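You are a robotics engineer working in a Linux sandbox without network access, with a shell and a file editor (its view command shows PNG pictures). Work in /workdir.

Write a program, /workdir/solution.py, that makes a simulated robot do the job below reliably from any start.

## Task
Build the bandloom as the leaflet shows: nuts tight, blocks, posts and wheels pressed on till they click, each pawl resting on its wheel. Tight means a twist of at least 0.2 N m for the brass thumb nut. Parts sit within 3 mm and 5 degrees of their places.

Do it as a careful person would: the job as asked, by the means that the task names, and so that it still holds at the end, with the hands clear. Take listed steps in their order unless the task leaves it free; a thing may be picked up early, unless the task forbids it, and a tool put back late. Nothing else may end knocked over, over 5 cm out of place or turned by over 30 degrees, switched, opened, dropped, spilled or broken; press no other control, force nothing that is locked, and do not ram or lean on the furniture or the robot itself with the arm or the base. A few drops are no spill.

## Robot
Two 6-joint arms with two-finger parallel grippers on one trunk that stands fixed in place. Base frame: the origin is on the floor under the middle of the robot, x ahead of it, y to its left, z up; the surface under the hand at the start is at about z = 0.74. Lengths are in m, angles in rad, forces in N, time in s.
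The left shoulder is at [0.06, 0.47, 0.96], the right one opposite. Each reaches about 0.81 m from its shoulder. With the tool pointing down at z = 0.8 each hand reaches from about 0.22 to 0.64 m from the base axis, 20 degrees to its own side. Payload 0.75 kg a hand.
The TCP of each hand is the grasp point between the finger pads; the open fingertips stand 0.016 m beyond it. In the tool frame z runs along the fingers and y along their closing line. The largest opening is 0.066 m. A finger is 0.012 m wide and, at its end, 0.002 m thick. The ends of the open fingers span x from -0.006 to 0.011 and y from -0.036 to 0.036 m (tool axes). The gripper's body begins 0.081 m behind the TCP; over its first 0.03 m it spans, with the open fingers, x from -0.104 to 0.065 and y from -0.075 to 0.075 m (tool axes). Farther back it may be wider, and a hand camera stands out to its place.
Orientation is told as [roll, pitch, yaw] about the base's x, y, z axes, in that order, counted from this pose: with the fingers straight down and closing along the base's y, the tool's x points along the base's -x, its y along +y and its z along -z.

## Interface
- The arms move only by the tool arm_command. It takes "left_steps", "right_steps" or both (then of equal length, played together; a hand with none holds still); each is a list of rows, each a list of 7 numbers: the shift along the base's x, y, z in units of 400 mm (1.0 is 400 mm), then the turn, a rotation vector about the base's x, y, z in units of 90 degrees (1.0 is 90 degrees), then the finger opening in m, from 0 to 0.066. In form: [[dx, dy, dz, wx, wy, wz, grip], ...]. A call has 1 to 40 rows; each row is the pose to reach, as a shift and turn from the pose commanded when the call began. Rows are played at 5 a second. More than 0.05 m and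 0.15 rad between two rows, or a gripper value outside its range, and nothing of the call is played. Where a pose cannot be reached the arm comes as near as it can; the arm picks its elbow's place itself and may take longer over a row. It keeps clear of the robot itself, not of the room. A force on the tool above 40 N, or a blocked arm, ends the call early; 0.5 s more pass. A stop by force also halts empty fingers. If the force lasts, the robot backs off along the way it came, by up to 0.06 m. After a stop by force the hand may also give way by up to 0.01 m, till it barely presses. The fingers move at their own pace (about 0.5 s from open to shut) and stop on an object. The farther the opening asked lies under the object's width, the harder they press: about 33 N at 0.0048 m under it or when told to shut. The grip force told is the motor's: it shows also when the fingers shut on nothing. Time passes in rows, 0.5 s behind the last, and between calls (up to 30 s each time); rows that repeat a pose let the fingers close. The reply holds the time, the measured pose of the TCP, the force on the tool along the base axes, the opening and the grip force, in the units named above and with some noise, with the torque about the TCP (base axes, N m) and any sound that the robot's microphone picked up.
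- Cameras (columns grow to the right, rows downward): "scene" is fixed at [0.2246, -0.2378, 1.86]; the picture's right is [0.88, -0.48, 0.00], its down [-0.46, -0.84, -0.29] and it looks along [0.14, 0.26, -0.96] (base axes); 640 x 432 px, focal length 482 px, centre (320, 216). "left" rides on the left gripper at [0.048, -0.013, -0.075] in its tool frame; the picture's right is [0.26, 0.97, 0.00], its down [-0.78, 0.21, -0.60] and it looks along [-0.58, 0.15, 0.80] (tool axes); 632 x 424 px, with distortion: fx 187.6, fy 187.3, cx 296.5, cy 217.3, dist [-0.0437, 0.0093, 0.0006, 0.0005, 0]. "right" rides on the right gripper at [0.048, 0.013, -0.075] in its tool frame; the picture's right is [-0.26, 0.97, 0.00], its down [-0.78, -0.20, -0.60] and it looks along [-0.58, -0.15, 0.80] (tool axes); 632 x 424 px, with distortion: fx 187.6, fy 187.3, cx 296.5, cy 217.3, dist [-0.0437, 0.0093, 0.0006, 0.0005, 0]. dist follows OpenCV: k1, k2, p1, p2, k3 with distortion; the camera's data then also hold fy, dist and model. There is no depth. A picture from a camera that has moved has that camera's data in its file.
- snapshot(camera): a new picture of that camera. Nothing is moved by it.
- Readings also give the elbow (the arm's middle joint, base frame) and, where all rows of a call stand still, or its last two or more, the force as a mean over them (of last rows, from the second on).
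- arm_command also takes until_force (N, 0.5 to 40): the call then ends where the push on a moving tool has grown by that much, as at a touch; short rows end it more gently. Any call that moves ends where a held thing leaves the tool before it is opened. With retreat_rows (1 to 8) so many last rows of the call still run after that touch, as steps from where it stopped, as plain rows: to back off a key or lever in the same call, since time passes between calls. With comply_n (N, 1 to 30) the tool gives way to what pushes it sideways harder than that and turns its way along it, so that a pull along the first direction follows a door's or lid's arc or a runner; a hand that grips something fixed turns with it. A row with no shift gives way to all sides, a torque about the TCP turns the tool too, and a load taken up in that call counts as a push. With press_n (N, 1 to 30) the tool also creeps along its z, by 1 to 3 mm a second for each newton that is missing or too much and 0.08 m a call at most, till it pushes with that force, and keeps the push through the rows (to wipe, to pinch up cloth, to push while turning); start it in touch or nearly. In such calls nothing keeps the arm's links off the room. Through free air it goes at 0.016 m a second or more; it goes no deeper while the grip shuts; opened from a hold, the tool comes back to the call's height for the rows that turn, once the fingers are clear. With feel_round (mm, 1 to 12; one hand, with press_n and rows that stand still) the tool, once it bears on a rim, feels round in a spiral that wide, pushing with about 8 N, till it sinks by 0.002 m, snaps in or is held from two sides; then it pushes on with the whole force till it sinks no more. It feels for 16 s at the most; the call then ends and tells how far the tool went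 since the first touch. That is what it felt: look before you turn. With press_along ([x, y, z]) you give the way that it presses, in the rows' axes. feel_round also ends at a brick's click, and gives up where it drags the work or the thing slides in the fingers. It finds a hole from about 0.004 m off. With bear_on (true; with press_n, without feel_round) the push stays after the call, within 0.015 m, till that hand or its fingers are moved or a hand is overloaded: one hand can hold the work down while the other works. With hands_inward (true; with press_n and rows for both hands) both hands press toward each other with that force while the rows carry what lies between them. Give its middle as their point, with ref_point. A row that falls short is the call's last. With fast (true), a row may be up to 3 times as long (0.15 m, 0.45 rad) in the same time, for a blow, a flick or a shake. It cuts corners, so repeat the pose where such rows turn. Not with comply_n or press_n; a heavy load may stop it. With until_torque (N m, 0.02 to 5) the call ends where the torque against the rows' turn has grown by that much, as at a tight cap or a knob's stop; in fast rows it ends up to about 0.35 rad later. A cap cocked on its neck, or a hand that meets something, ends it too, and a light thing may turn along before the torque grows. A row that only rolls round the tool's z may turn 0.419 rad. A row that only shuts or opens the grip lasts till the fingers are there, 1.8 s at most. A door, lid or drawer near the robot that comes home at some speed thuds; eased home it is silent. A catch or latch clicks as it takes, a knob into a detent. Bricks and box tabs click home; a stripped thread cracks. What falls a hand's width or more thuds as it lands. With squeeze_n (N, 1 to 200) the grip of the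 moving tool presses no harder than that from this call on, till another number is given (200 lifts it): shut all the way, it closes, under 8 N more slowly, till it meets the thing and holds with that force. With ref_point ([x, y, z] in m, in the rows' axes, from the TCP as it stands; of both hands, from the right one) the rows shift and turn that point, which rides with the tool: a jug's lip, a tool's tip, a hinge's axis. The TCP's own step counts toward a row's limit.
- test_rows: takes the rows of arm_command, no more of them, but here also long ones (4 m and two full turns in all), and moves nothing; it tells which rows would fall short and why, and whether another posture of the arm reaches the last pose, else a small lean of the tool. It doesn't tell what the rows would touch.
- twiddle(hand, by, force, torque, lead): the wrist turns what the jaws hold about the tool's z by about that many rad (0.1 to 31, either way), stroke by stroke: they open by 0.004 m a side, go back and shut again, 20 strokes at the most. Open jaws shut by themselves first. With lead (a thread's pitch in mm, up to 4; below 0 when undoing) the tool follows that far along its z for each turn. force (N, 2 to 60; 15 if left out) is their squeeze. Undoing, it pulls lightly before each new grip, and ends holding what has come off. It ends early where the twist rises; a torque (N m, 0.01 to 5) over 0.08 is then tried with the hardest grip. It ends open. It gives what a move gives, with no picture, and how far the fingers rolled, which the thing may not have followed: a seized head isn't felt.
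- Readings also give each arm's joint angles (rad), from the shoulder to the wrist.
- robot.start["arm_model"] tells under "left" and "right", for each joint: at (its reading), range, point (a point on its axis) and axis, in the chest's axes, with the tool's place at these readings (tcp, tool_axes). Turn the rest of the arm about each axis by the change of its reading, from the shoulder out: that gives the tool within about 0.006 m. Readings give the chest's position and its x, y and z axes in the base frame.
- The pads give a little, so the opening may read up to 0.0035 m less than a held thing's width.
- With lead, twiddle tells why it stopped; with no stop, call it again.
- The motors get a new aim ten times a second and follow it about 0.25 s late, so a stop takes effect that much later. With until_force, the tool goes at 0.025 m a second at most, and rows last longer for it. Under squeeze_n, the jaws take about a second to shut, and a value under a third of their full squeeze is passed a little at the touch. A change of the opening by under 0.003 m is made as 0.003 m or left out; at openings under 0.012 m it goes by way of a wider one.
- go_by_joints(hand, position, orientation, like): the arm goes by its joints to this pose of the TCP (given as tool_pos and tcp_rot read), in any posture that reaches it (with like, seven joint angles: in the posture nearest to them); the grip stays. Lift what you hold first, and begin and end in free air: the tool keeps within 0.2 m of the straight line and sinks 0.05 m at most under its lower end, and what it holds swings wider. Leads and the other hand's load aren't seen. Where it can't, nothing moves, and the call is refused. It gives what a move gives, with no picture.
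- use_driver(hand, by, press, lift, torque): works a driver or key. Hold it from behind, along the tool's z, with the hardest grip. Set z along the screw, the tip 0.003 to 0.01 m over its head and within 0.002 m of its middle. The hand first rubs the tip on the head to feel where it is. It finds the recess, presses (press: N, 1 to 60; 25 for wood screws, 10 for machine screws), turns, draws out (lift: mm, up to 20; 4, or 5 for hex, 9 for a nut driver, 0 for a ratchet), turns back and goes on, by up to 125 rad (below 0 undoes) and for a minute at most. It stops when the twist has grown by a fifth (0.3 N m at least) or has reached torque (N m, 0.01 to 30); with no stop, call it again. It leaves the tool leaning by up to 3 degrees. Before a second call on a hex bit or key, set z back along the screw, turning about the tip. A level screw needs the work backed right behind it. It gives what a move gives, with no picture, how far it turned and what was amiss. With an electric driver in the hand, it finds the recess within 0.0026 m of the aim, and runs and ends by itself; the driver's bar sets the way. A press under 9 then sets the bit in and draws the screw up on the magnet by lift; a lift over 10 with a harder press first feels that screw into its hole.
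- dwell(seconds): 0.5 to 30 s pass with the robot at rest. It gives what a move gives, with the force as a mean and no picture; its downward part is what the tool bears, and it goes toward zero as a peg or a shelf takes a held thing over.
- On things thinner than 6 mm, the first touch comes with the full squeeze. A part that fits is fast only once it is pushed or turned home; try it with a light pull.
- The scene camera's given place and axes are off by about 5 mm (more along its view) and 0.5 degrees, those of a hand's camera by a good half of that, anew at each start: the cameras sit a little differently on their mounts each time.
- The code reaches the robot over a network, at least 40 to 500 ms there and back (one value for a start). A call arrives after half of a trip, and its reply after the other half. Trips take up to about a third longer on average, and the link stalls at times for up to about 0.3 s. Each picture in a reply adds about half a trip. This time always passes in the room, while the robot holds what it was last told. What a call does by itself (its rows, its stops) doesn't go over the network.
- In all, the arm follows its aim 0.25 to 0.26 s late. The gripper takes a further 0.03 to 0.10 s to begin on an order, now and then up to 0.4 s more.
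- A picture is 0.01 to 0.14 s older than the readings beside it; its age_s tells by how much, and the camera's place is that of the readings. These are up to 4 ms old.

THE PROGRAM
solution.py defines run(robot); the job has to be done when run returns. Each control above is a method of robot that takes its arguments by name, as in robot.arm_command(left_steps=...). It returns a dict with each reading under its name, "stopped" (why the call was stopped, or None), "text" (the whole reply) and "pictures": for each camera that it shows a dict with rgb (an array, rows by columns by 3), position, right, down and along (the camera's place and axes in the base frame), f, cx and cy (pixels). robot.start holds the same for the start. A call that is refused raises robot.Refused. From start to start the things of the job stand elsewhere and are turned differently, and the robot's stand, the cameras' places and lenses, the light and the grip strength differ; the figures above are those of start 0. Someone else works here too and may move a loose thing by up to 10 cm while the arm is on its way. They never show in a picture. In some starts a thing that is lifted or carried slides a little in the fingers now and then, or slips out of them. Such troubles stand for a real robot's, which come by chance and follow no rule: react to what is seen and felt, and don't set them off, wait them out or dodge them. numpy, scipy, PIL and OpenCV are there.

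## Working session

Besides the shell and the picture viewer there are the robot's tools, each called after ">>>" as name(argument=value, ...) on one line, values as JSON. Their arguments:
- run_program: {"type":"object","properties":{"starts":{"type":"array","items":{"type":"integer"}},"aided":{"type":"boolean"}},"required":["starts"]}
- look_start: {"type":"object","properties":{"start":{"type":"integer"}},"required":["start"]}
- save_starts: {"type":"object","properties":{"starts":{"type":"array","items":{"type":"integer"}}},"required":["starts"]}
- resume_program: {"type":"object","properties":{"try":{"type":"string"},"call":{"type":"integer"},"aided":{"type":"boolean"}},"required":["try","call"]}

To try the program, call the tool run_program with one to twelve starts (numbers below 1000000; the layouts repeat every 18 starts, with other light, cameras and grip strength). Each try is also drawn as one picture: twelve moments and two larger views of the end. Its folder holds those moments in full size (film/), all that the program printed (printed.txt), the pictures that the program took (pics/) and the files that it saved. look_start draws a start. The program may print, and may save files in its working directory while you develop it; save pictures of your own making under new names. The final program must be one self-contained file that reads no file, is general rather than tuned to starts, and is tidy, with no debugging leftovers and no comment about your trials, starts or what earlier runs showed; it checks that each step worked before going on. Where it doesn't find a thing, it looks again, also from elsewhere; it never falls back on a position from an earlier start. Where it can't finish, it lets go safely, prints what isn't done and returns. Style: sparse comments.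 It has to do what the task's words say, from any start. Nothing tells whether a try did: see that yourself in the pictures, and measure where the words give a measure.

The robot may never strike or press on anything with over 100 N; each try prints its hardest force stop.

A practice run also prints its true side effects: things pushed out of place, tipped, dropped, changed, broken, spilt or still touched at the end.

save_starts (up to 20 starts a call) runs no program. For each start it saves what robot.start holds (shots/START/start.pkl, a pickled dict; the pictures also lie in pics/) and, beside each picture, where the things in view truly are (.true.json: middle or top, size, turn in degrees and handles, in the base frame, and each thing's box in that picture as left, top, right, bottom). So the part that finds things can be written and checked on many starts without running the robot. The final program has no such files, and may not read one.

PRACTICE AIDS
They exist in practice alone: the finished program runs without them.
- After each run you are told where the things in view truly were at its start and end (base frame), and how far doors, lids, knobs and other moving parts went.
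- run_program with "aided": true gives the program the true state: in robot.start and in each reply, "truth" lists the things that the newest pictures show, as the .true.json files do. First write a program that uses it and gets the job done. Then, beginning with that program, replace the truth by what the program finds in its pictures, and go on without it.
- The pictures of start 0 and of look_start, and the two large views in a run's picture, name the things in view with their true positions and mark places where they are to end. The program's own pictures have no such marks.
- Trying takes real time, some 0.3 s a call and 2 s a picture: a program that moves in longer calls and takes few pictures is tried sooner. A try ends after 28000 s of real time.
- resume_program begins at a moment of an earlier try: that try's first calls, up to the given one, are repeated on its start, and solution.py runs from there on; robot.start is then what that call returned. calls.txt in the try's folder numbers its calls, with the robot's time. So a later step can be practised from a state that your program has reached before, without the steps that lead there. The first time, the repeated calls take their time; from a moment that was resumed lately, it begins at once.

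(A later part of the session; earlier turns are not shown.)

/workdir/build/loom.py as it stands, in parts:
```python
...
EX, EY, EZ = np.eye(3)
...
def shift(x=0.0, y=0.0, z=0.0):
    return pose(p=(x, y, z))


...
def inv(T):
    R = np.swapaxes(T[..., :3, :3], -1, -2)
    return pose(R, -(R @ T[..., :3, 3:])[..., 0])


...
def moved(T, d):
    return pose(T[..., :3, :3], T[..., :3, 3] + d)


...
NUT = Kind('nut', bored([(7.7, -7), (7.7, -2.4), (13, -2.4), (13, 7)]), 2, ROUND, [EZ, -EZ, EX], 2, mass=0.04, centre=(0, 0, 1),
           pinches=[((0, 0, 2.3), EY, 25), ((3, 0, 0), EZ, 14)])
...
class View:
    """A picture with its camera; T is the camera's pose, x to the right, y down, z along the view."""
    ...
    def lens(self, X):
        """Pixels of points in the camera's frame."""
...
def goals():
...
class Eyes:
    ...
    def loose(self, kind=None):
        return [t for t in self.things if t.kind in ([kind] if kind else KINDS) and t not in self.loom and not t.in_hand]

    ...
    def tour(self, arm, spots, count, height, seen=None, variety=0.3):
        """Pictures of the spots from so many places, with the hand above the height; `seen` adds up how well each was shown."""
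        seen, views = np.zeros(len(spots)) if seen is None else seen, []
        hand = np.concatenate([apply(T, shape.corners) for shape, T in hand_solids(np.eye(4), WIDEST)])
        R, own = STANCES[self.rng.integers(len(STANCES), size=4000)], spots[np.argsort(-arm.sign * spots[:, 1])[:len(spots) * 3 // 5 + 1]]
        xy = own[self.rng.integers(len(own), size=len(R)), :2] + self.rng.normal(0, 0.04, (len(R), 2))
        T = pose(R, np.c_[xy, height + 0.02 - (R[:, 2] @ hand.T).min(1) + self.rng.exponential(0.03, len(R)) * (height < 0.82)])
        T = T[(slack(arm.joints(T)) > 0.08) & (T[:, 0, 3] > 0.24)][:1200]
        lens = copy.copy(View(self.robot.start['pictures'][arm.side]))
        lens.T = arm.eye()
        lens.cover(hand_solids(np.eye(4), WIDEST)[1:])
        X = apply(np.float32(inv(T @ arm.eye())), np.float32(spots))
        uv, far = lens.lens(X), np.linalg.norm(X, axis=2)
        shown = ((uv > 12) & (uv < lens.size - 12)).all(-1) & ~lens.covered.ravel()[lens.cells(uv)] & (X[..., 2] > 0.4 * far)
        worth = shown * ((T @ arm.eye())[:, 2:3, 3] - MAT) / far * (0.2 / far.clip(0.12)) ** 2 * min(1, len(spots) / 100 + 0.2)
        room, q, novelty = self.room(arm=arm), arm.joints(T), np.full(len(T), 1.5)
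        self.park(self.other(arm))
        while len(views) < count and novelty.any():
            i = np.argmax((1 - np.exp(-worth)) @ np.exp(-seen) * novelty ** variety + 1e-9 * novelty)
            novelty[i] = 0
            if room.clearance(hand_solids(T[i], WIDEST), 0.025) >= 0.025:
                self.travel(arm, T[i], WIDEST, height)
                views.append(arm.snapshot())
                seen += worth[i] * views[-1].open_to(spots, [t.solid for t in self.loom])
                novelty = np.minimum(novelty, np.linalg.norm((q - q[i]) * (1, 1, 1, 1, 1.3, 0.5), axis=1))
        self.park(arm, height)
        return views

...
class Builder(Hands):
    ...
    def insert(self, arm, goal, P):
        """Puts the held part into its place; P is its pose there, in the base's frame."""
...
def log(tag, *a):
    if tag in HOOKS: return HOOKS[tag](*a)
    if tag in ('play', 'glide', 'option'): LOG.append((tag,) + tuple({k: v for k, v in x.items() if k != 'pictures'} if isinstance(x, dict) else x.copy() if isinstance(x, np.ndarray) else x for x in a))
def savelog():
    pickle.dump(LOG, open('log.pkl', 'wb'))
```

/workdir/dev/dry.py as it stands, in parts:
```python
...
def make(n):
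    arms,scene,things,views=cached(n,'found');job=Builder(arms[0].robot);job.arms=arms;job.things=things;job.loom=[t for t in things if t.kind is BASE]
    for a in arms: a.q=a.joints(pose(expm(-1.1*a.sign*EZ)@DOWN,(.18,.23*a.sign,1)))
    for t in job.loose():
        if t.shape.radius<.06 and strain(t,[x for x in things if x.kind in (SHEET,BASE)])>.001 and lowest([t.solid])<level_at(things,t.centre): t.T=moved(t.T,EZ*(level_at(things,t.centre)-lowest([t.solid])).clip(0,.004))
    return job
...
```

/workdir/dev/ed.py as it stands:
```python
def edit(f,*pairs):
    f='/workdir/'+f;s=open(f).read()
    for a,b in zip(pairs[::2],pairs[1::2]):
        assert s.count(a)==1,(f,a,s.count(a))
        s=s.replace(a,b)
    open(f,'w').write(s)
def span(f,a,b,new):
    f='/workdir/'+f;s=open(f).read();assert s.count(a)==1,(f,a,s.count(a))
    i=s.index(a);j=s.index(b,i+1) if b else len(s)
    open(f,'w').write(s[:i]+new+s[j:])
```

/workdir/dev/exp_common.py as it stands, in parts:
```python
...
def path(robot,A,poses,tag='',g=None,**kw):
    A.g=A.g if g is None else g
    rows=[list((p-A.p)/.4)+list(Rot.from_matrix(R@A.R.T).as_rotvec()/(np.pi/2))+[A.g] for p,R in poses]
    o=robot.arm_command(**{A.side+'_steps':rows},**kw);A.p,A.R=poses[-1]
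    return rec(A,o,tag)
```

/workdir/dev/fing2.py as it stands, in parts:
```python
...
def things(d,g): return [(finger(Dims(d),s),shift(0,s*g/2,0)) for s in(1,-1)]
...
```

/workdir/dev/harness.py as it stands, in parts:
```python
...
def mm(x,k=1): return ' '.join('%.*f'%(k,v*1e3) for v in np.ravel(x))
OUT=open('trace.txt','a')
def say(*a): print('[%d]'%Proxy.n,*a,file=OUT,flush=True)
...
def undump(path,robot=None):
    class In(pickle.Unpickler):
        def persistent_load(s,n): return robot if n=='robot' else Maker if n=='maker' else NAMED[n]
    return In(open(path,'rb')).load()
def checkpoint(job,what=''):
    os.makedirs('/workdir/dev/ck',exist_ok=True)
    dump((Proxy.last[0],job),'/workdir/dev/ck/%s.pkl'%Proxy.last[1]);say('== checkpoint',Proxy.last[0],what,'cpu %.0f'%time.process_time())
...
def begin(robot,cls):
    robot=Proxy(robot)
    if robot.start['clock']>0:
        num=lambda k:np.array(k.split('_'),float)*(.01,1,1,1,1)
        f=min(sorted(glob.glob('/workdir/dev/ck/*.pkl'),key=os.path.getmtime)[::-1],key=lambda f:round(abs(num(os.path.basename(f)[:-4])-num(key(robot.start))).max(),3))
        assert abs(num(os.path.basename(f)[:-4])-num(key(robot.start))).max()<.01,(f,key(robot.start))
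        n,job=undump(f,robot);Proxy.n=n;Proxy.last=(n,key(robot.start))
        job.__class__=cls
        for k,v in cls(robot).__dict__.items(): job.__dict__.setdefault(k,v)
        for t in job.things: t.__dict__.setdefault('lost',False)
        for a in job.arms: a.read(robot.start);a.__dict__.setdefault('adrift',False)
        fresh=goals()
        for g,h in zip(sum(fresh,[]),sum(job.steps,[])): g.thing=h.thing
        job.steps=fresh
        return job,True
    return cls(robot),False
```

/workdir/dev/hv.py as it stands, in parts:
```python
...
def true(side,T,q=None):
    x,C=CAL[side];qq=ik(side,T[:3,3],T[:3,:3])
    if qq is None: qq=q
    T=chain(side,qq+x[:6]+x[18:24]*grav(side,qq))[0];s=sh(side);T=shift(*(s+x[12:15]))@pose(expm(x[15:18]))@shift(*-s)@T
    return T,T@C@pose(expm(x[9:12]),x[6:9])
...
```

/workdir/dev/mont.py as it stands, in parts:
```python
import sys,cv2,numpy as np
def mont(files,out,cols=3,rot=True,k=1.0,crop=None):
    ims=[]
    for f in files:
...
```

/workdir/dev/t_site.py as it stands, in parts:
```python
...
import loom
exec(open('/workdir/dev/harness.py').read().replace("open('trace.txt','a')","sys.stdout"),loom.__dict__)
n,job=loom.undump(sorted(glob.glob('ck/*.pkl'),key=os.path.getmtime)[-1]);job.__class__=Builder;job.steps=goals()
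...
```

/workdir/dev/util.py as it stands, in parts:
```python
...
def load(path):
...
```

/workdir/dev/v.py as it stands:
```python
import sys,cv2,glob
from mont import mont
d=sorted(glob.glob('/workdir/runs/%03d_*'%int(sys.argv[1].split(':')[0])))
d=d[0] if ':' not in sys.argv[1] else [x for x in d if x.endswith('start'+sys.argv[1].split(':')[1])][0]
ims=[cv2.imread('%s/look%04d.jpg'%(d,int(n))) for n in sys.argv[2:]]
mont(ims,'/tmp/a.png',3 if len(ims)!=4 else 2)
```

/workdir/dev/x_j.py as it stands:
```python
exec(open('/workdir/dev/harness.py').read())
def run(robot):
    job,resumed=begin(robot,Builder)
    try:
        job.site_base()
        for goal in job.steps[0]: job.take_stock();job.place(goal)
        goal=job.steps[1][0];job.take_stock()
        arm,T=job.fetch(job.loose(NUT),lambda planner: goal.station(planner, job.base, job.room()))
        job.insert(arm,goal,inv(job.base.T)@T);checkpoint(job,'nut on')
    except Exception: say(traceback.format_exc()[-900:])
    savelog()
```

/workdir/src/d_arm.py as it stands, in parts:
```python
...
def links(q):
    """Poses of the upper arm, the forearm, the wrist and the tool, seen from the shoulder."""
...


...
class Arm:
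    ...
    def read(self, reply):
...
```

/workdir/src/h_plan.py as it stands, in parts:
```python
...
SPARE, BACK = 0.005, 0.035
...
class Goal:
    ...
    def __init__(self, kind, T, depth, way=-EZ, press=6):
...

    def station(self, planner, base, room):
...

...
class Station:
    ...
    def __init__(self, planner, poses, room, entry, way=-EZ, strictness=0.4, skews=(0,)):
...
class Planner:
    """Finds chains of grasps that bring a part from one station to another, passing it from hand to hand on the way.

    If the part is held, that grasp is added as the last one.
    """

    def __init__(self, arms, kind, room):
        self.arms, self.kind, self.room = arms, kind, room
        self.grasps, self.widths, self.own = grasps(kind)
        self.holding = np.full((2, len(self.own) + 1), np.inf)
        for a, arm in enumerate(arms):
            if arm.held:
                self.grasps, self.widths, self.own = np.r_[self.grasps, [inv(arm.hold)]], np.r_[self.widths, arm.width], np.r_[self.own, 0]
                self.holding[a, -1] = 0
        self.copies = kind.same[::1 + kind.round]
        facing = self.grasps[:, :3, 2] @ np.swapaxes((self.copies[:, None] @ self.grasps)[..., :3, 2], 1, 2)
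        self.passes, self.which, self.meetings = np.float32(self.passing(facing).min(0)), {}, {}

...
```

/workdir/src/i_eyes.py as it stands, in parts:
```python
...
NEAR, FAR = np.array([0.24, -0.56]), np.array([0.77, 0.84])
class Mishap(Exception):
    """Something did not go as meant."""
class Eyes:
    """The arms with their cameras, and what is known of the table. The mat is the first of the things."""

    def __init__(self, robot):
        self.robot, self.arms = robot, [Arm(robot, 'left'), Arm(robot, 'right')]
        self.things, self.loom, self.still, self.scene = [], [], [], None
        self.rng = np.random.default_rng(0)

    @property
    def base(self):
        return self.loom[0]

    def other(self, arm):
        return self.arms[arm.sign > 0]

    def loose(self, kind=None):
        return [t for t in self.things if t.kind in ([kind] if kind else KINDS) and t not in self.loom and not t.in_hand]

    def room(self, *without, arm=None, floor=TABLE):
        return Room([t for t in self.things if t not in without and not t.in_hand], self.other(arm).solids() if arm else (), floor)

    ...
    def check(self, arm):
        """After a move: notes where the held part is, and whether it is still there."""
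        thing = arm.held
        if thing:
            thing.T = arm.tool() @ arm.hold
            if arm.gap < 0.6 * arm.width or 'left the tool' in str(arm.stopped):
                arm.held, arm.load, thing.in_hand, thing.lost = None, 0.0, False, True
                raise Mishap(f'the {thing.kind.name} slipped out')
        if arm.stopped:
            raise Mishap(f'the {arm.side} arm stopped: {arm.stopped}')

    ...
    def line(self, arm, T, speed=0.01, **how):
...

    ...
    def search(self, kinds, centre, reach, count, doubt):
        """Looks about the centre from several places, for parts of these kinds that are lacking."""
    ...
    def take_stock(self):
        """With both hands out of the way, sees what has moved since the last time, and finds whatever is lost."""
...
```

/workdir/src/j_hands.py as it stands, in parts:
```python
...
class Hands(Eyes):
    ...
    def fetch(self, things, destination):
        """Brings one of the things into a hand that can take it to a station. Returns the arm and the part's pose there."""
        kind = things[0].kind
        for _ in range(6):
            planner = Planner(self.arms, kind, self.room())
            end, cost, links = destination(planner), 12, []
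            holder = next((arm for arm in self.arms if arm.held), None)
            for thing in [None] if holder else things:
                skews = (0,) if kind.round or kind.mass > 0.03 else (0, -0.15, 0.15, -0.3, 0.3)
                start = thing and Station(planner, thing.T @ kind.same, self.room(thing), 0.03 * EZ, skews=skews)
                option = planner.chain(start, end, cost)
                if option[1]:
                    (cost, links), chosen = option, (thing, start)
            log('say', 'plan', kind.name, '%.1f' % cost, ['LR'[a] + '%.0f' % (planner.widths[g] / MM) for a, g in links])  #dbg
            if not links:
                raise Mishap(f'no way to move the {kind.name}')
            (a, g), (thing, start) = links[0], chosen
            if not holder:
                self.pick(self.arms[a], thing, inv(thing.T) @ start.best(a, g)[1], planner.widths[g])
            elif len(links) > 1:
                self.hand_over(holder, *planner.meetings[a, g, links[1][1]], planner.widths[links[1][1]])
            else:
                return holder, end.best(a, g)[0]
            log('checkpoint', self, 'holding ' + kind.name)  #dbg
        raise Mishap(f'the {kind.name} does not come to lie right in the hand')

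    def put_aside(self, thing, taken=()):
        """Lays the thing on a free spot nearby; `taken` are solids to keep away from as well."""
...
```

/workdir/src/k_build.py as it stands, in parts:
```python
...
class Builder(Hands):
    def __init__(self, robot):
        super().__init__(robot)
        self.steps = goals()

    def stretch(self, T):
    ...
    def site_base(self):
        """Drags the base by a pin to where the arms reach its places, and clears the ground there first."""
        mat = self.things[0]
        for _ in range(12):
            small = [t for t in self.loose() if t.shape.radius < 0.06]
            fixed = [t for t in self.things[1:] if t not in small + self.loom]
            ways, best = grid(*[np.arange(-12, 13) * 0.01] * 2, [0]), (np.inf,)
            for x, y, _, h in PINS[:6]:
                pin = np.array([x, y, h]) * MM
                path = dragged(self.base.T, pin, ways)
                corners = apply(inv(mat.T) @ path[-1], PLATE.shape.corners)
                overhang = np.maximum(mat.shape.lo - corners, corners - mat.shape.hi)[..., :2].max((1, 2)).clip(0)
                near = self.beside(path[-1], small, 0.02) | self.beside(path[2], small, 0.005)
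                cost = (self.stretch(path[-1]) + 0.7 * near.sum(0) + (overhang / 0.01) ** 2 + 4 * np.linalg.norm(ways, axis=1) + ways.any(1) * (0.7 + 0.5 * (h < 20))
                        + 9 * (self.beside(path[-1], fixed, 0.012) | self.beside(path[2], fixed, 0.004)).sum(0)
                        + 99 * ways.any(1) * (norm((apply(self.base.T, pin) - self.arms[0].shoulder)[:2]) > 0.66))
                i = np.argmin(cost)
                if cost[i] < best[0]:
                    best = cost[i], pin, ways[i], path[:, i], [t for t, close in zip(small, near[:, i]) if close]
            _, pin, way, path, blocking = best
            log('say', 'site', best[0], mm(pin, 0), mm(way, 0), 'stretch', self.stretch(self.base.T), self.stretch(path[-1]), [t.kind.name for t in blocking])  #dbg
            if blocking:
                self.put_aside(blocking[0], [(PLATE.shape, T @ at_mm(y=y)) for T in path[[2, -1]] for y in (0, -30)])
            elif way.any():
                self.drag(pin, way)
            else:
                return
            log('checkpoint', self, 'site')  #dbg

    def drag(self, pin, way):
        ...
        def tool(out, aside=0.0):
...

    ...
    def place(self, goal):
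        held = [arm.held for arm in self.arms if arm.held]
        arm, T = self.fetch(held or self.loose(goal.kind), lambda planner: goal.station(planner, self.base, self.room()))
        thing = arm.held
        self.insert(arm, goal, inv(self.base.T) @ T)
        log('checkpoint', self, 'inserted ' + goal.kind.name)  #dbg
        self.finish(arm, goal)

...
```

>>> resume_program(try="020_start0", call=61)

```text
start 0: the program crashed; ended at 201 s after 0 calls; force stops 0; side effects: none; picture: runs/025_start0/film.png
truly, at the start (base frame, m): band loom base middle [0.53, 0.092, 0.779], turned -90.0 degrees; eared loom side middle [0.431, 0.501, 0.793], turned 174.0 degrees; plain loom side middle [0.495, 0.367, 0.786], turned 180.0 degrees; notched brace middle [0.559, -0.226, 0.76], turned 0.0 degrees; round warp beam middle [0.558, -0.109, 0.771], turned -90.0 degrees; notched brace middle [0.593, -0.264, 0.76], turned -4.0 degrees; round warp beam middle [0.558, -0.171, 0.771], turned -90.0 degrees; orange pawl middle [0.357, -0.269, 0.755], turned 180.0 degrees; orange pawl middle [0.394, -0.363, 0.752], turned -107.0 degrees; white rigid heddle middle [0.555, 0.289, 0.794], turned -90.0 degrees; yellow weft bobbin middle [0.444, -0.389, 0.755], turned 178.0 degrees; brass thumb nut middle [0.359, 0.233, 0.756], turned 171.0 degrees; brass thumb nut middle [0.311, 0.344, 0.749], turned 175.0 degrees; black ratchet wheel middle [0.313, 0.107, 0.762], turned 105.0 degrees; black ratchet wheel middle [0.334, -0.192, 0.763], turned -144.0 degrees; bearing block middle [0.38, -0.073, 0.756], turned 170.0 degrees
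truly, at the end (base frame, m): band loom base middle [0.53, 0.092, 0.779], turned -90.0 degrees; eared loom side middle [0.431, 0.501, 0.793], turned 174.0 degrees; plain loom side middle [0.495, 0.367, 0.786], turned 180.0 degrees; notched brace middle [0.559, -0.226, 0.76], turned 0.0 degrees; round warp beam middle [0.558, -0.109, 0.771], turned -90.0 degrees; notched brace middle [0.593, -0.264, 0.76], turned -4.0 degrees; round warp beam middle [0.558, -0.171, 0.771], turned -90.0 degrees; orange pawl middle [0.357, -0.269, 0.755], turned 180.0 degrees; orange pawl middle [0.394, -0.363, 0.752], turned -107.0 degrees; white rigid heddle middle [0.555, 0.289, 0.794], turned -90.0 degrees; yellow weft bobbin middle [0.444, -0.389, 0.755], turned 178.0 degrees; brass thumb nut middle [0.359, 0.233, 0.756], turned 171.0 degrees; brass thumb nut middle [0.311, 0.344, 0.749], turned 175.0 degrees; black ratchet wheel middle [0.313, 0.107, 0.762], turned 105.0 degrees; black ratchet wheel middle [0.334, -0.192, 0.763], turned -144.0 degrees; bearing block middle [0.38, -0.073, 0.756], turned 170.0 degrees
Traceback (most recent call last):
  File "solution.py", line 2063, in run
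    job,resumed=begin(robot,Builder)
                ~~~~~^^^^^^^^^^^^^^^
  File "<string>", line 71, in begin
  File "solution.py", line 1928, in __init__
    super().__init__(robot)
    ~~~~~~~~~~~~~~~~^^^^^^^
  File "solution.py", line 1587, in __init__
    self.robot, self.arms = robot, [Arm(robot, 'left'), Arm(robot, 'right')]
                                    ~~~^^^^^^^^^^^^^^^
  File "solution.py", line 777, in __init__
    self.mount = inv(links(self.q)[3]) @ moved(View(robot.start['pictures'][side]).T, -self.shoulder)
                                                    ~~~~~~~~~~~~~~~~~~~~~~~^^^^^^
KeyError: 'left'
```

```bash
cd /workdir; cat > /tmp/e.py <<'EOF'
import sys; sys.path.insert(0,'dev')
from ed import *
edit('dev/harness.py',"        for k,v in cls(robot).__dict__.items(): job.__dict__.setdefault(k,v)\n","        for k,v in dict(steps=goals(),still=job.loose()).items(): job.__dict__.setdefault(k,v)\n")
edit('src/i_eyes.py',"""        lens = copy.copy(View(self.robot.start['pictures'][arm.side]))
""","""        lens = copy.copy(arm.lens)
""")
edit('src/d_arm.py',"""        self.mount = inv(links(self.q)[3]) @ moved(View(robot.start['pictures'][side]).T, -self.shoulder)
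""","""        self.lens = View(robot.start['pictures'][side])
        self.mount = inv(links(self.q)[3]) @ moved(self.lens.T, -self.shoulder)
""")
edit('dev/harness.py',"        fresh=goals()\n","""        for a in job.arms:
            if not hasattr(a,'lens'): a.lens=View(pickle.load(open('/workdir/shots/0/start.pkl','rb'))['pictures'][a.side])
        fresh=goals()
""")
EOF
python /tmp/e.py; ls shots/0; python build.py dev/x_j.py; cd dev; cat > t_b.py <<'EOF'
from lib import *
import loom,io,glob,os
exec(open('/workdir/dev/harness.py').read().replace("open('trace.txt','a')","sys.stdout"),loom.__dict__)
for f in sorted(glob.glob('ck/*.pkl'),key=os.path.getmtime)[:3]:
    n,job=loom.undump(f);print(f,n,list(job.__dict__),list(job.arms[0].__dict__),list(job.things[0].__dict__))
EOF
python t_b.py | cut -c1-600
```

```text
pics
start.pkl
ck/200.8_0.1849_0.2334_0.1762_-0.2191.pkl 61 ['robot', 'arms', 'things', 'loom', 'scene', 'rng'] ['robot', 'side', 'sign', 'senses', 'shoulder', 'errors', 'usual', 'grip', 'bias', 'held', 'hold', 'width', 'load', 'edges', 'q', 'gap', 'squeeze', 'force', 'stopped', 'text', 'mount', 'aim', 'way', 'grey'] ['kind', 'shape', 'T', 'in_hand', 'fit', 'merit']
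ck/222.7_0.3595_0.2314_0.1763_-0.2191.pkl 70 ['robot', 'arms', 'things', 'loom', 'scene', 'rng', 'steps'] ['robot', 'side', 'sign', 'senses', 'shoulder', 'errors', 'usual', 'grip', 'bias', 'held', 'hold', 'width', 'load', 'edges', 'q', 'gap', 'squeeze', 'force', 'stopped', 'text', 'mount', 'aim', 'way', 'grey'] ['kind', 'shape', 'T', 'in_hand', 'fit', 'merit']
ck/231.7_0.3719_0.3224_0.1763_-0.2192.pkl 76 ['robot', 'arms', 'things', 'loom', 'scene', 'rng', 'steps'] ['robot', 'side', 'sign', 'senses', 'shoulder', 'errors', 'usual', 'grip', 'bias', 'held', 'hold', 'width', 'load', 'edges', 'q', 'gap', 'squeeze', 'force', 'stopped', 'text', 'mount', 'aim', 'way', 'grey'] ['kind', 'shape', 'T', 'in_hand', 'fit', 'merit']
```

>>> resume_program(try="020_start0", call=61)

```text
start 0: the program ran to its end; ended at 352 s after 73 calls; force stops 0; side effects: none; picture: runs/026_start0/film.png
truly, at the start (base frame, m): band loom base middle [0.53, 0.092, 0.779], turned -90.0 degrees; eared loom side middle [0.431, 0.501, 0.793], turned 174.0 degrees; plain loom side middle [0.495, 0.367, 0.786], turned 180.0 degrees; notched brace middle [0.559, -0.226, 0.76], turned 0.0 degrees; round warp beam middle [0.558, -0.109, 0.771], turned -90.0 degrees; notched brace middle [0.593, -0.264, 0.76], turned -4.0 degrees; round warp beam middle [0.558, -0.171, 0.771], turned -90.0 degrees; orange pawl middle [0.357, -0.269, 0.755], turned 180.0 degrees; orange pawl middle [0.394, -0.363, 0.752], turned -107.0 degrees; white rigid heddle middle [0.555, 0.289, 0.794], turned -90.0 degrees; yellow weft bobbin middle [0.444, -0.389, 0.755], turned 178.0 degrees; brass thumb nut middle [0.359, 0.233, 0.756], turned 171.0 degrees; brass thumb nut middle [0.311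, 0.344, 0.749], turned 175.0 degrees; black ratchet wheel middle [0.313, 0.107, 0.762], turned 105.0 degrees; black ratchet wheel middle [0.334, -0.192, 0.763], turned -144.0 degrees; bearing block middle [0.38, -0.073, 0.756], turned 170.0 degrees
truly, at the end (base frame, m): band loom base middle [0.454, 0.12, 0.779], turned -94.0 degrees; eared loom side middle [0.431, 0.501, 0.793], turned 174.0 degrees; plain loom side middle [0.495, 0.367, 0.786], turned 180.0 degrees; notched brace middle [0.558, -0.226, 0.76], turned 0.0 degrees; round warp beam middle [0.558, -0.109, 0.771], turned -90.0 degrees; notched brace middle [0.593, -0.264, 0.76], turned -4.0 degrees; round warp beam middle [0.558, -0.171, 0.771], turned -90.0 degrees; orange pawl middle [0.357, -0.269, 0.755], turned 180.0 degrees; orange pawl middle [0.394, -0.363, 0.752], turned -107.0 degrees; white rigid heddle middle [0.555, 0.289, 0.794], turned -90.0 degrees; yellow weft bobbin middle [0.444, -0.389, 0.755], turned 178.0 degrees; brass thumb nut middle [0.372, 0.324, 0.756], turned 174.0 degrees; brass thumb nut middle [0.311, 0.344, 0.749], turned 175.0 degrees; black ratchet wheel middle [0.445, 0.607, 0.754], turned 178.0 degrees; black ratchet wheel middle [0.334, -0.192, 0.763], turned -144.0 degrees; bearing block middle [0.312, -0.026, 0.753], turned 178.0 degrees
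```

```bash
cd /workdir; cat > dev/tr.sh <<'EOF'
#!/bin/bash
# tr.sh RUN [grep-pattern] : trace of the newest (or given) run
d=$(ls -d /workdir/runs/${1:-*}* | tail -1); [ -z "$1" ] && d=$(ls -d /workdir/runs/* | tail -1)
echo $d; grep -E "${2:-.}" $d/trace.txt | cut -c1-${3:-170}
EOF
chmod +x dev/tr.sh; dev/tr.sh
```

```text
/workdir/runs/026_start0
[61] site 7.037496822151095 0 -61 21 -80 30 0 stretch 95.58603243934024 3.7811554727804073 ['nut', 'wheel', 'block']
[61] plan nut 0.1 ['L25']
[63]   seen -0.6 -0.1 -0.2 -5.3 14.2 0.7 fit 0.57
[65]   seen 0.2 0.4 -0.3 -3.0 5.3 0.3 fit 0.55
[71]   close left nut miss 0.5 0.8 -0.2 -4.0 0.5 -0.9 gap 23.9 25.0 32.6
[73]   hold -0.3 0.7 0.6 11.6 -3.8 -10.7 fit 0.66
[73] == checkpoint 72 holding nut cpu 5
[73] plan nut 0.0 ['L24']
[75]   hold -0.2 0.2 0.2 2.1 -3.0 -4.4 fit 0.66
[79] == checkpoint 78 site cpu 5
[79] site 6.345740261373118 0 -61 21 -80 30 0 stretch 94.493261291784 3.8017219374585243 ['wheel', 'block']
[79] plan wheel 0.2 ['L31']
[81]   seen 1.3 -0.4 0.0 -12.5 1.1 -15.9 fit 0.52
[83]   seen 0.1 0.0 -0.1 9.8 9.8 -1.2 fit 0.55
[89]   close left wheel miss 0.6 0.6 -2.1 -1.8 -0.7 1.0 gap 30.0 30.8 32.7
[91]   hold -0.1 0.3 -3.9 10.0 -79.3 -4.0 fit 0.65
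[91] == checkpoint 90 holding wheel cpu 8
[91] plan wheel 0.1 ['L30']
[93]   hold -0.3 0.1 -0.0 -2.5 -11.1 -4.0 fit 0.64
[97] == checkpoint 96 site cpu 8
[97] site 5.695127722822273 0 -61 21 -80 30 0 stretch 100.22256928809118 3.8924991515140337 ['block']
[97] plan block 0.5 ['R12']
[100]   seen 1.2 -0.7 0.2 12.1 -4.6 -29.5 fit 0.72
[102]   seen 0.3 -0.3 0.2 6.4 -26.8 12.8 fit 0.70
[108]   close right block miss 1.0 0.3 -0.6 -1.1 2.5 1.1 gap 11.0 11.8 32.9
[110]   hold -0.8 -0.7 -1.8 -4.1 33.4 -1.6 fit 0.69
[110] == checkpoint 109 holding block cpu 11
[110] plan block 0.0 ['R11']
[112]   hold 0.2 -0.1 -1.0 11.0 -13.3 0.4 fit 0.70
[116] == checkpoint 115 site cpu 11
[116] site 4.990556138718434 0 -61 21 -80 30 0 stretch 99.14773718520564 3.901053122137693 []
[131]   dragged against the model 1.6 1.8 -0.5 0.1 0.3 44.1
[131] == checkpoint 129 site cpu 13
[131] site 4.822092208511737 0 -61 21 -20 -10 0 stretch 4.727944409923585 3.1775850296626285 ['block']
[131] plan block 0.5 ['R27']
[134]   seen 1.7 0.9 0.1 25.2 6.3 32.8 fit 0.08
[134] ~~~~~~~~~~~~^^
  File "solution.py", line 1965, in site_base
    self.put_aside(blocking[0], [(PLATE.shape, T @ at_mm(y=y)) for T in path[[2, -1]] for y in (0, -30)])
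    ~~~~~~~~~~~~~~^^^^^^^^^^^^^^^^^^^^^^^^^^^^^^^^^^^^^^^^^^^^^^^^^^^^^^^^^^^^^^^^^^^^^^^^^^^^^^^^^^^^^^^
  File "solution.py", line 1905, in put_aside
    arm, T = self.fetch([thing], lambda planner: Station(planner, poses, self.room(thing), 0.02 * EZ))
             ~~~~~~~~~~^^^^^^^^^^^^^^^^^^^^^^^^^^^^^^^^^^^^^^^^^^^^^^^^^^^^^^^^^^^^^^^^^^^^^^^^^^^^^^^
  File "solution.py", line 1886, in fetch
    self.pick(self.arms[a], thing, inv(thing.T) @ start.best(a, g)[1], planner.widths[g])
    ~~~~~~~~~^^^^^^^^^^^^^^^^^^^^^^^^^^^^^^^^^^^^^^^^^^^^^^^^^^^^^^^^^^^^^^^^^^^^^^^^^^^^
  File "solution.py", line 1839, in pick
    raise Mishap(f'the {thing.kind.name} is not where it was')
<run_path>.Mishap: the block is not where it was
```

```bash
cd /workdir/dev; python v.py 26 91 110 134; cp /workdir/runs/026_start0/film.png /tmp/f.png; python -c "
import cv2;print(cv2.imread('/tmp/f.png').shape)"; ls /workdir/runs/026_start0/film | head -20
```

```text
(1000, 1280, 3)
00_197s.png
01_209s.png
02_221s.png
03_234s.png
04_247s.png
05_264s.png
06_264s.png
07_279s.png
08_294s.png
09_317s.png
10_337s.png
11_352s.png
```

View /tmp/a.png

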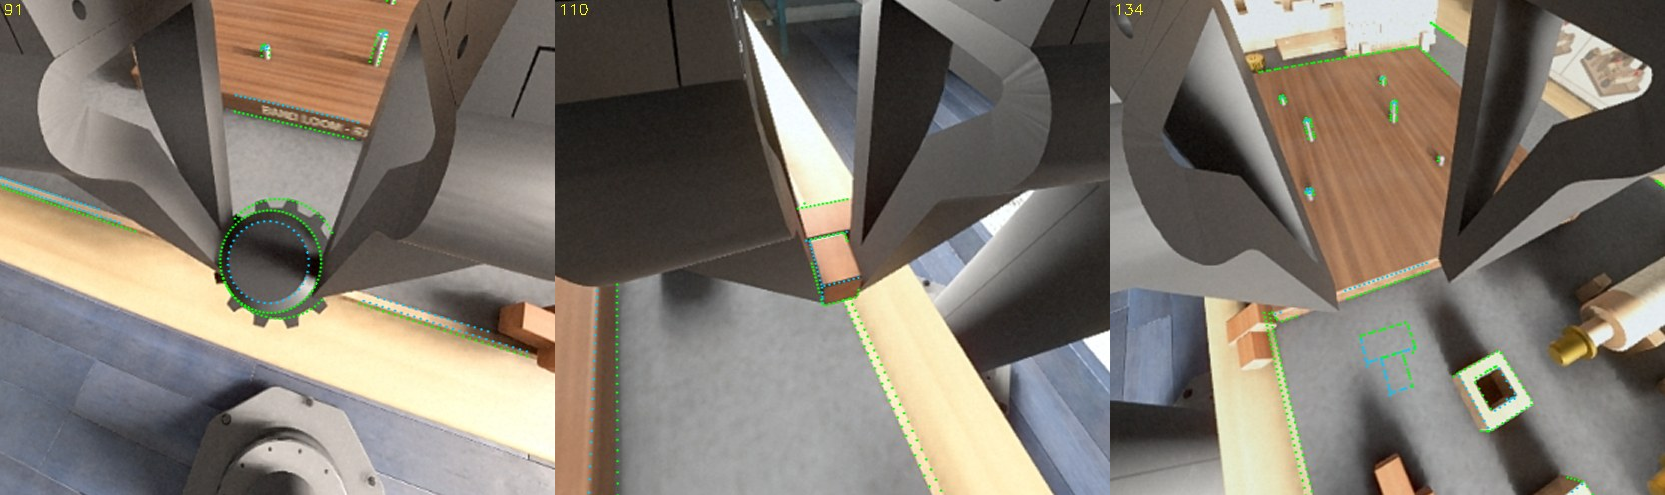

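```bash
cd /workdir; cat > /tmp/e.py <<'EOF'
import sys; sys.path.insert(0,'dev')
from ed import *
edit('src/k_build.py',"ways.any(1) * (0.7 + 0.5 * (h < 20))","ways.any(1) * (0.7 + 2 * self.drags + 0.5 * (h < 20))",
"        self.steps = goals()\n","        self.steps, self.drags = goals(), 0\n",
"                self.drag(pin, way)\n","                self.drag(pin, way)\n                self.drags += 1\n",
'''        held = [arm.held for arm in self.arms if arm.held]
        arm, T = self.fetch(held or self.loose(goal.kind), lambda planner: goal.station(planner, self.base, self.room()))
        thing = arm.held
''','''        if not self.held and not self.loose(goal.kind):
            self.search([goal.kind], (NEAR + FAR) / 2, 0.7, 12, 0.3)
        things = self.held or self.loose(goal.kind)
        if not things:
            raise Mishap(f'no {goal.kind.name} is to be found')
        arm, T = self.fetch(things, lambda planner: goal.station(planner, self.base, self.room()))
''')
open('src/l_run.py','w').write('''

# ---------------------------------------------------------------- the job

class Job(Builder):
    def persist(self, action, *details, keep=None, tries=8):
        """Repeats the action until it works; a part of the kind to keep may stay in the hand for one more try."""
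        for self.failures in range(tries):
            try:
                self.get_clear()
                for thing in self.held:
                    if thing.kind is not keep or self.failures % 2 == 0 and self.failures:
                        self.put_aside(thing)
                self.take_stock()
                return action(*details)
            except Mishap as mishap:
                trouble = mishap
                log('say', 'MISHAP', mishap)  #dbg
        raise trouble

    def get_clear(self):
        """Draws a hand back from whatever it has run into or lost."""
        for arm in self.arms:
            if arm.stopped and not arm.held:
                self.line(arm, arm.tool() @ shift(z=-BACK))
            elif arm.stopped:
                self.line(arm, moved(arm.tool(), 0.02 * EZ))
''')
edit('src/i_eyes.py','''    def other(self, arm):''','''    @property
    def held(self):
        return [arm.held for arm in self.arms if arm.held][:1]

    def other(self, arm):''',
"        self.rng = np.random.default_rng(0)\n","        self.rng, self.failures = np.random.default_rng(0), 0\n",
"arm.held, arm.load, thing.in_hand, thing.lost = None, 0.0, False, True","arm.held, arm.load, arm.stopped, thing.in_hand, thing.lost = None, 0.0, 'empty', False, True")
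edit('src/j_hands.py',"            planner = Planner(self.arms, kind, self.room())\n","            planner = Planner(self.arms, kind, self.room(), self.failures)\n")
edit('src/h_plan.py',"    def __init__(self, arms, kind, room):","    def __init__(self, arms, kind, room, failures):",
"        self.holding = np.full(","        self.own = self.own + np.random.default_rng(failures).random(len(self.own)) * 0.3 * max(failures - 1, 0)\n        self.holding = np.full(",
"    If the part is held, that grasp is added as the last one.\n","    If the part is held, that grasp is added as the last one. After failures, chance has a say in the choice.\n")
edit('dev/harness.py',"still=job.loose())","still=job.loose(),drags=0,failures=0)")
edit('dev/dry.py','job=Builder(','job=Job(')
EOF
python /tmp/e.py; cat > dev/x_j.py <<'EOF'
exec(open('/workdir/dev/harness.py').read())
def run(robot):
    job,resumed=begin(robot,Job)
    try:
        job.persist(job.site_base)
        for goal in job.steps[0]: job.persist(job.place,goal,keep=goal.kind)
        goal=job.steps[1][0]
        def nut():
            arm,T=job.fetch(job.held or job.loose(NUT),lambda planner: goal.station(planner, job.base, job.room()))
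            job.insert(arm,goal,inv(job.base.T)@T);checkpoint(job,'nut on')
        job.persist(nut,keep=NUT)
    except Exception: say(traceback.format_exc()[-900:])
    savelog()
EOF
python build.py dev/x_j.py
```

```text
(no output)
```

>>> resume_program(try="026_start0", call=129)

```text
start 0: the program ran to its end; ended at 754 s after 226 calls; force stops 0; side effects: hl nut1 is still touched; picture: runs/027_start0/film.png
truly, at the start (base frame, m): band loom base middle [0.53, 0.092, 0.779], turned -90.0 degrees; eared loom side middle [0.431, 0.501, 0.793], turned 174.0 degrees; plain loom side middle [0.495, 0.367, 0.786], turned 180.0 degrees; notched brace middle [0.559, -0.226, 0.76], turned 0.0 degrees; round warp beam middle [0.558, -0.109, 0.771], turned -90.0 degrees; notched brace middle [0.593, -0.264, 0.76], turned -4.0 degrees; round warp beam middle [0.558, -0.171, 0.771], turned -90.0 degrees; orange pawl middle [0.357, -0.269, 0.755], turned 180.0 degrees; orange pawl middle [0.394, -0.363, 0.752], turned -107.0 degrees; white rigid heddle middle [0.555, 0.289, 0.794], turned -90.0 degrees; yellow weft bobbin middle [0.444, -0.389, 0.755], turned 178.0 degrees; brass thumb nut middle [0.359, 0.233, 0.756], turned 171.0 degrees; brass thumb nut middle [0.311, 0.344, 0.749], turned 175.0 degrees; black ratchet wheel middle [0.313, 0.107, 0.762], turned 105.0 degrees; black ratchet wheel middle [0.334, -0.192, 0.763], turned -144.0 degrees; bearing block middle [0.38, -0.073, 0.756], turned 170.0 degrees
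truly, at the end (base frame, m): band loom base middle [0.444, 0.119, 0.779], turned -93.0 degrees; eared loom side middle [0.358, 0.124, 0.809], turned -93.0 degrees; plain loom side middle [0.48, 0.118, 0.802], turned 87.0 degrees; notched brace middle [0.559, -0.226, 0.76], turned 0.0 degrees; round warp beam middle [0.558, -0.109, 0.771], turned -90.0 degrees; notched brace middle [0.594, -0.264, 0.76], turned -4.0 degrees; round warp beam middle [0.558, -0.171, 0.771], turned -90.0 degrees; orange pawl middle [0.357, -0.269, 0.755], turned 180.0 degrees; orange pawl middle [0.394, -0.363, 0.752], turned -107.0 degrees; white rigid heddle middle [0.555, 0.289, 0.794], turned -90.0 degrees; yellow weft bobbin middle [0.444, -0.389, 0.755], turned 178.0 degrees; brass thumb nut middle [0.463, 0.118, 0.788], turned 147.0 degrees; brass thumb nut middle [0.311, 0.344, 0.749], turned 175.0 degrees; black ratchet wheel middle [0.445, 0.607, 0.754], turned 178.0 degrees; black ratchet wheel middle [0.334, -0.192, 0.763], turned -144.0 degrees; bearing block middle [0.375, -0.079, 0.756], turned 0.0 degrees
```

```bash
cd /workdir; dev/tr.sh
```

```text
/workdir/runs/027_start0
[131] lost block [ 0.3787 -0.0749  0.7542]
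[139] search ['block'] [ 0.3787 -0.0749  0.7542] 0.041015784130056285 [(array([ 0.3107, -0.0269,  0.7498]), np.float64(0.05))]
[139] site 4.8099965628258134 0 -61 21 -20 -10 0 stretch 4.66564211850406 3.12084761196269 ['block']
[139] plan block 2.0 ['R12']
[141]   seen 2.4 -0.7 0.4 -27.9 -4.2 12.1 fit 0.69
[143]   seen 0.4 -0.7 0.3 -15.9 -7.6 3.0 fit 0.75
[147]   close right block miss 0.4 0.0 0.5 -1.6 -1.4 1.4 gap 11.0 11.8 32.5
[149]   hold -0.7 -0.5 -1.3 -2.3 -6.9 -10.6 fit 0.70
[149] == checkpoint 148 holding block cpu 7
[149] plan block 0.0 ['R11']
[151]   hold -0.2 -0.3 0.0 3.7 -17.4 5.8 fit 0.66
[155] == checkpoint 154 site cpu 7
[155] site 4.083568077444489 0 -61 21 -20 -10 0 stretch 4.669494016334698 3.121221803806519 []
[170]   dragged against the model 0.0 -0.6 0.0 -0.9 -0.3 3.8
[170] == checkpoint 168 site cpu 9
[170] site 3.8187259756533773 -70 -76 8 0 0 0 stretch 3.8187259756533773 3.8187259756533773 []
[172] plan plain side 0.1 ['L13']
[174]   seen -0.0 -0.5 -0.1 -6.1 2.7 -0.1 fit 0.80
[176]   seen 0.3 0.1 0.0 4.6 -2.8 0.6 fit 0.76
[182]   close left plain side miss -1.9 0.3 -0.9 -1.9 -4.8 -0.4 gap 13.7 13.4 33.0
[184]   hold -0.3 0.5 0.0 4.0 -4.7 2.8 fit 0.74
[184] == checkpoint 183 holding plain side cpu 12
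[184] plan plain side 0.1 ['L14']
[186]   hold 1.0 0.4 4.4 -10.7 6.4 -4.4 fit 0.71
[188]   hold -0.7 -0.1 0.6 4.3 -3.7 1.0 fit 0.74
[191]   hover -0.2 0.2 22.0 1.9 -1.9 1.1
[192]   tap 0.0 0.8 20.7 7.1 -3.9 1.0 [-3.7  3.8  1.1]
[194]   hold -0.1 -0.5 -0.1 16.7 -0.6 0.3 fit 0.75
[197]   hover -1.8 -1.6 21.9 -5.6 7.0 3.3
[198]   tap -0.5 -0.1 21.2 -1.0 -1.9 -0.3 [-2.3  2.   4.3]
[200]   hold 0.0 -0.0 0.1 0.6 0.2 1.3 fit 0.74
[203]   hover -1.0 -0.1 21.7 -0.8 2.6 1.1
[204]   tap -0.5 0.9 12.2 -3.5 -0.5 -0.5 [-0.6 -0.4 -3. ]
[205]   tap -0.8 0.7 2.2 -0.2 2.9 3.0 [ 9.7 -7.7 -0.8]
[206]   tap -0.4 1.1 1.7 2.9 -0.7 1.5 [-1.9  1.3  1.2]
[206] == checkpoint 206 inserted plain side cpu 13
[209]   placed -0.0 -0.4 1.0 -3.6 -5.0 -0.2 0.7160544419133892
[209] == checkpoint 208 placed plain side cpu 13
[211] lost nut [0.3729 0.3229 0.7559]
[219] search ['nut'] [0.3729 0.3229 0.7559] 0.0373824115301167 [(array([0.3735, 0.3229, 0.7549]), np.float64(0.44))]
[219] plan eared side 0.0 ['L13']
[221]   seen 0.3 0.3 -0.1 2.4 -5.1 -0.5 fit 0.77
[223]   seen 0.1 0.0 -0.1 1.3 1.0 -1.1 fit 0.75
[226]   close left eared side miss -0.4 -0.0 0.1 2.4 1.1 -2.1 gap 13.7 13.4 33.6
[228]   hold 0.4 0.6 0.1 0.6 -2.7 3.0 fit 0.75
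[228] == checkpoint 227 holding eared side cpu 15
[228] plan eared side 0.0 ['L14']
[230]   hold 0.2 0.1 -0.2 -2.5 1.5 -1.9 fit 0.74
[232]   hold 0.0 0.0 -0.1 -0.8 0.6 -0.4 fit 0.73
[235]   hover -0.0 -0.9 22.7 -3.5 1.4 0.2
[236]   tap 0.8 -0.7 13.5 -3.7 -0.1 -3.1 [ 1.8 -3.4 -3.5]
[237]   tap 0.9 -0.6 4.4 -2.2 -2.9 -2.1 [ 2.7 -4.7 -3.9]
[238]   tap 0.8 -0.5 2.9 -0.5 -2.6 0.1 [-3.8  4.3  4.9]
[240]   hold -0.1 0.1 -0.1 -3.1 -6.3 1.7 fit 0.72
[243]   hover 1.0 -0.7 5.4 -0.9 -0.3 -2.4
[244]   tap 2.0 -0.1 3.5 0.2 -5.4 -1.6 [-3.1  2.9  6.3]
[246]   hold -0.2 0.1 -0.1 -5.2 -5.8 -1.4 fit 0.73
[249]   hover 1.2 -0.7 5.5 -1.2 -1.7 -1.2
[250]   tap 1.3 -0.8 3.8 -0.5 -1.0 -2.8 [-2.8  3.   8.5]
[252]   hold -0.0 0.0 -0.0 -1.1 -1.2 2.1 fit 0.73
[255]   hover 1.0 -0.9 5.4 -1.1 -0.8 -1.1
[256]   tap 1.3 -0.6 3.3 1.3 -1.3 0.5 [-4.   4.3  6.5]
[258]   hold -0.1 0.1 -0.1 -3.7 -3.8 -0.4 fit 0.73
[261]   hover 0.8 -0.8 5.2 0.6 -3.1 -4.9
[262]   tap 1.1 -0.3 3.6 3.4 -6.8 -2.2 [-3.2  1.6  8. ]
[264]   hold -0.2 -0.0 -0.0 3.2 -7.9 -1.5 fit 0.73
[267]   hover 1.2 -0.4 6.2 -2.7 1.8 2.0
[268]   tap 1.2 -0.4 3.3 -1.1 1.9 -1.1 [-6.1  5.4  6.7]
[270]   hold -0.0 0.0 0.0 -0.6 -0.5 -0.9 fit 0.72
[273]   hover 1.0 -1.0 6.2 -1.6 -3.2 -0.7
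[274]   tap 0.9 -1.1 3.2 -0.7 -2.8 -1.6 [-2.3  1.7  6.2]
[275]   tap 1.1 -0.7 3.1 3.6 -6.0 -1.9 [-2.5  1.5  9.4]
[277]   hold -0.1 0.1 -0.1 -3.3 -5.2 -2.2 fit 0.71
[280]   hover 0.7 -0.6 4.4 -0.9 -3.0 -2.1
[281]   tap 0.8 -0.1 3.0 -0.2 -2.7 0.3 [-3.9  2.2  7.8]
[283]   hold -0.1 -0.2 -0.0 5.7 -2.8 1.1 fit 0.72
[286]   hover 0.8 -0.8 4.4 -0.6 4.8 -0.7
[287]   tap 1.5 0.2 2.6 0.7 -3.9 0.9 [-4.   3.1  5.5]
[289]   hold 0.0 0.1 -0.1 -2.7 -2.6 1.2 fit 0.72
[292]   hover -0.2 -0.5 5.2 2.1 -4.2 -1.5
[293]   tap 0.1 0.1 2.4 6.2 -6.5 -0.3 [-1.5  1.1  2.9]
[293] == checkpoint 293 inserted eared side cpu 17
[296]   placed -0.3 0.4 1.5 -6.8 2.7 2.8 0.6730691388036508
[296] == checkpoint 295 placed eared side cpu 17
[298] lost wheel [0.4495 0.6058 0.7512]
[306] search ['wheel'] [0.4495 0.6058 0.7512] 0.0428281916106675 [(array([0.449 , 0.6034, 0.7516]), np.float64(0.25))]
[306] plan nut 0.9 ['L25']
[308]   seen -0.6 -1.5 -0.2 -23.7 12.1 -1.2 fit 0.61
[310]   seen 0.1 -0.4 -0.1 -11.6 4.6 -2.5 fit 0.64
[313]   close left nut miss 0.4 -0.4 -0.6 1.2 -3.7 -4.2 gap 25.8 25.0 33.2
[315]   hold -0.9 0.7 -1.0 1.8 -28.8 -10.6 fit 0.60
[315] == checkpoint 314 holding nut cpu 19
[315] plan nut 0.2 ['L26']
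[317]   hold -0.2 0.1 0.8 1.5 7.9 -0.8 fit 0.63
[319]   hold -0.1 -0.0 0.2 0.5 -0.9 -0.0 fit 0.62
[322]   hover -0.6 1.0 12.4 4.9 2.5 -2.3
[323]   tap -0.3 0.9 10.4 7.7 -2.5 2.3 [-2.9  2.2  2.3]
[325]   hold -0.2 0.1 0.2 -1.7 -6.8 -1.2 fit 0.63
[328]   hover -2.2 -0.2 11.8 -3.1 4.7 0.5
[329]   tap -0.3 1.4 9.9 10.2 -2.1 3.1 [ 1.  -1.6  0.6]
[331]   hold -0.0 0.0 0.2 -3.7 -3.3 -0.4 fit 0.63
[334]   hover -2.0 2.5 12.3 1.6 1.8 7.0
[335]   tap -1.2 2.0 9.7 1.7 -0.4 -0.2 [-1.9  1.5  4.1]
[337]   hold -0.2 0.0 0.2 -1.6 -2.2 -0.5 fit 0.62
[340]   hover 1.0 -1.2 11.7 0.4 0.9 -1.3
[341]   tap -1.4 1.2 9.6 4.2 -1.8 3.7 [-0.1 -1.6  4. ]
[343]   hold -0.0 -0.0 -0.2 -0.9 -8.7 -0.3 fit 0.62
[346]   hover -0.2 1.0 13.2 2.4 -0.1 -0.5
[347]   tap -1.0 0.1 9.6 3.3 -5.3 1.4 [-1.8 -1.3  1.7]
[348]   tap -0.2 2.4 9.8 11.7 -8.1 5.0 [-0.1  0.9  4.1]
[350]   hold 0.1 0.0 -0.2 -4.4 2.2 -0.9 fit 0.62
[353]   hover 1.3 1.2 10.9 0.7 -1.3 0.5
[354]   tap 1.6 0.1 5.9 0.5 0.2 -2.7 [ 0.6 -1.4  3. ]
[355]   tap 1.7 0.2 5.7 1.9 -2.9 0.9 [-4.6  2.5  6.7]
[355] == checkpoint 355 nut on cpu 21
```

```bash
cd /workdir; python - <<'EOF'
import json,glob
seen={}
for f in sorted(glob.glob('shots/*/pics/*scene*.true.json')):
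    d=json.load(open(f));d=d if isinstance(d,list) else d.get('things',d)
    for t in d:
        if t['name'] not in seen: seen[t['name']]=1;print({k:v for k,v in t.items() if k not in('box',)})
EOF
cd dev; python v.py 27 209 296 350
```

```text
{'name': 'band loom base', 'centre': [0.53, 0.092, 0.779], 'size': [0.304, 0.231, 0.061], 'yaw': -90.0, 'tilt': 0, 'foot_top_z': [0.749, 0.81]}
{'name': 'eared loom side', 'centre': [0.431, 0.501, 0.793], 'size': [0.296, 0.082, 0.089], 'yaw': 174.0, 'tilt': 0, 'foot_top_z': [0.749, 0.838]}
{'name': 'plain loom side', 'centre': [0.495, 0.367, 0.786], 'size': [0.296, 0.064, 0.075], 'yaw': 180.0, 'tilt': 0, 'foot_top_z': [0.749, 0.824]}
{'name': 'notched brace', 'centre': [0.559, -0.226, 0.76], 'size': [0.198, 0.012, 0.022], 'yaw': 0.0, 'tilt': 0, 'foot_top_z': [0.749, 0.771]}
{'name': 'round warp beam', 'centre': [0.558, -0.109, 0.771], 'size': [0.028, 0.028, 0.2], 'yaw': -90.0, 'tilt': 90, 'foot_top_z': [0.755, 0.786]}
{'name': 'orange pawl', 'centre': [0.357, -0.269, 0.755], 'size': [0.05, 0.017, 0.012], 'yaw': 180.0, 'tilt': 180, 'foot_top_z': [0.749, 0.761]}
{'name': 'white rigid heddle', 'centre': [0.555, 0.289, 0.794], 'size': [0.008, 0.2, 0.082], 'yaw': -90.0, 'tilt': 0, 'foot_top_z': [0.753, 0.835]}
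{'name': 'yellow weft bobbin', 'centre': [0.444, -0.389, 0.755], 'size': [0.032, 0.032, 0.055], 'yaw': 178.0, 'tilt': 90, 'foot_top_z': [0.734, 0.776]}
{'name': 'brass thumb nut', 'centre': [0.359, 0.233, 0.756], 'size': [0.027, 0.027, 0.014], 'yaw': 171.0, 'tilt': 0, 'foot_top_z': [0.749, 0.763]}
{'name': 'black ratchet wheel', 'centre': [0.313, 0.107, 0.762], 'size': [0.047, 0.047, 0.028], 'yaw': 105.0, 'tilt': 21, 'foot_top_z': [0.738, 0.785]}
{'name': 'bearing block', 'centre': [0.38, -0.073, 0.756], 'size': [0.028, 0.014, 0.033], 'yaw': 170.0, 'tilt': 90, 'foot_top_z': [0.749, 0.763]}
```

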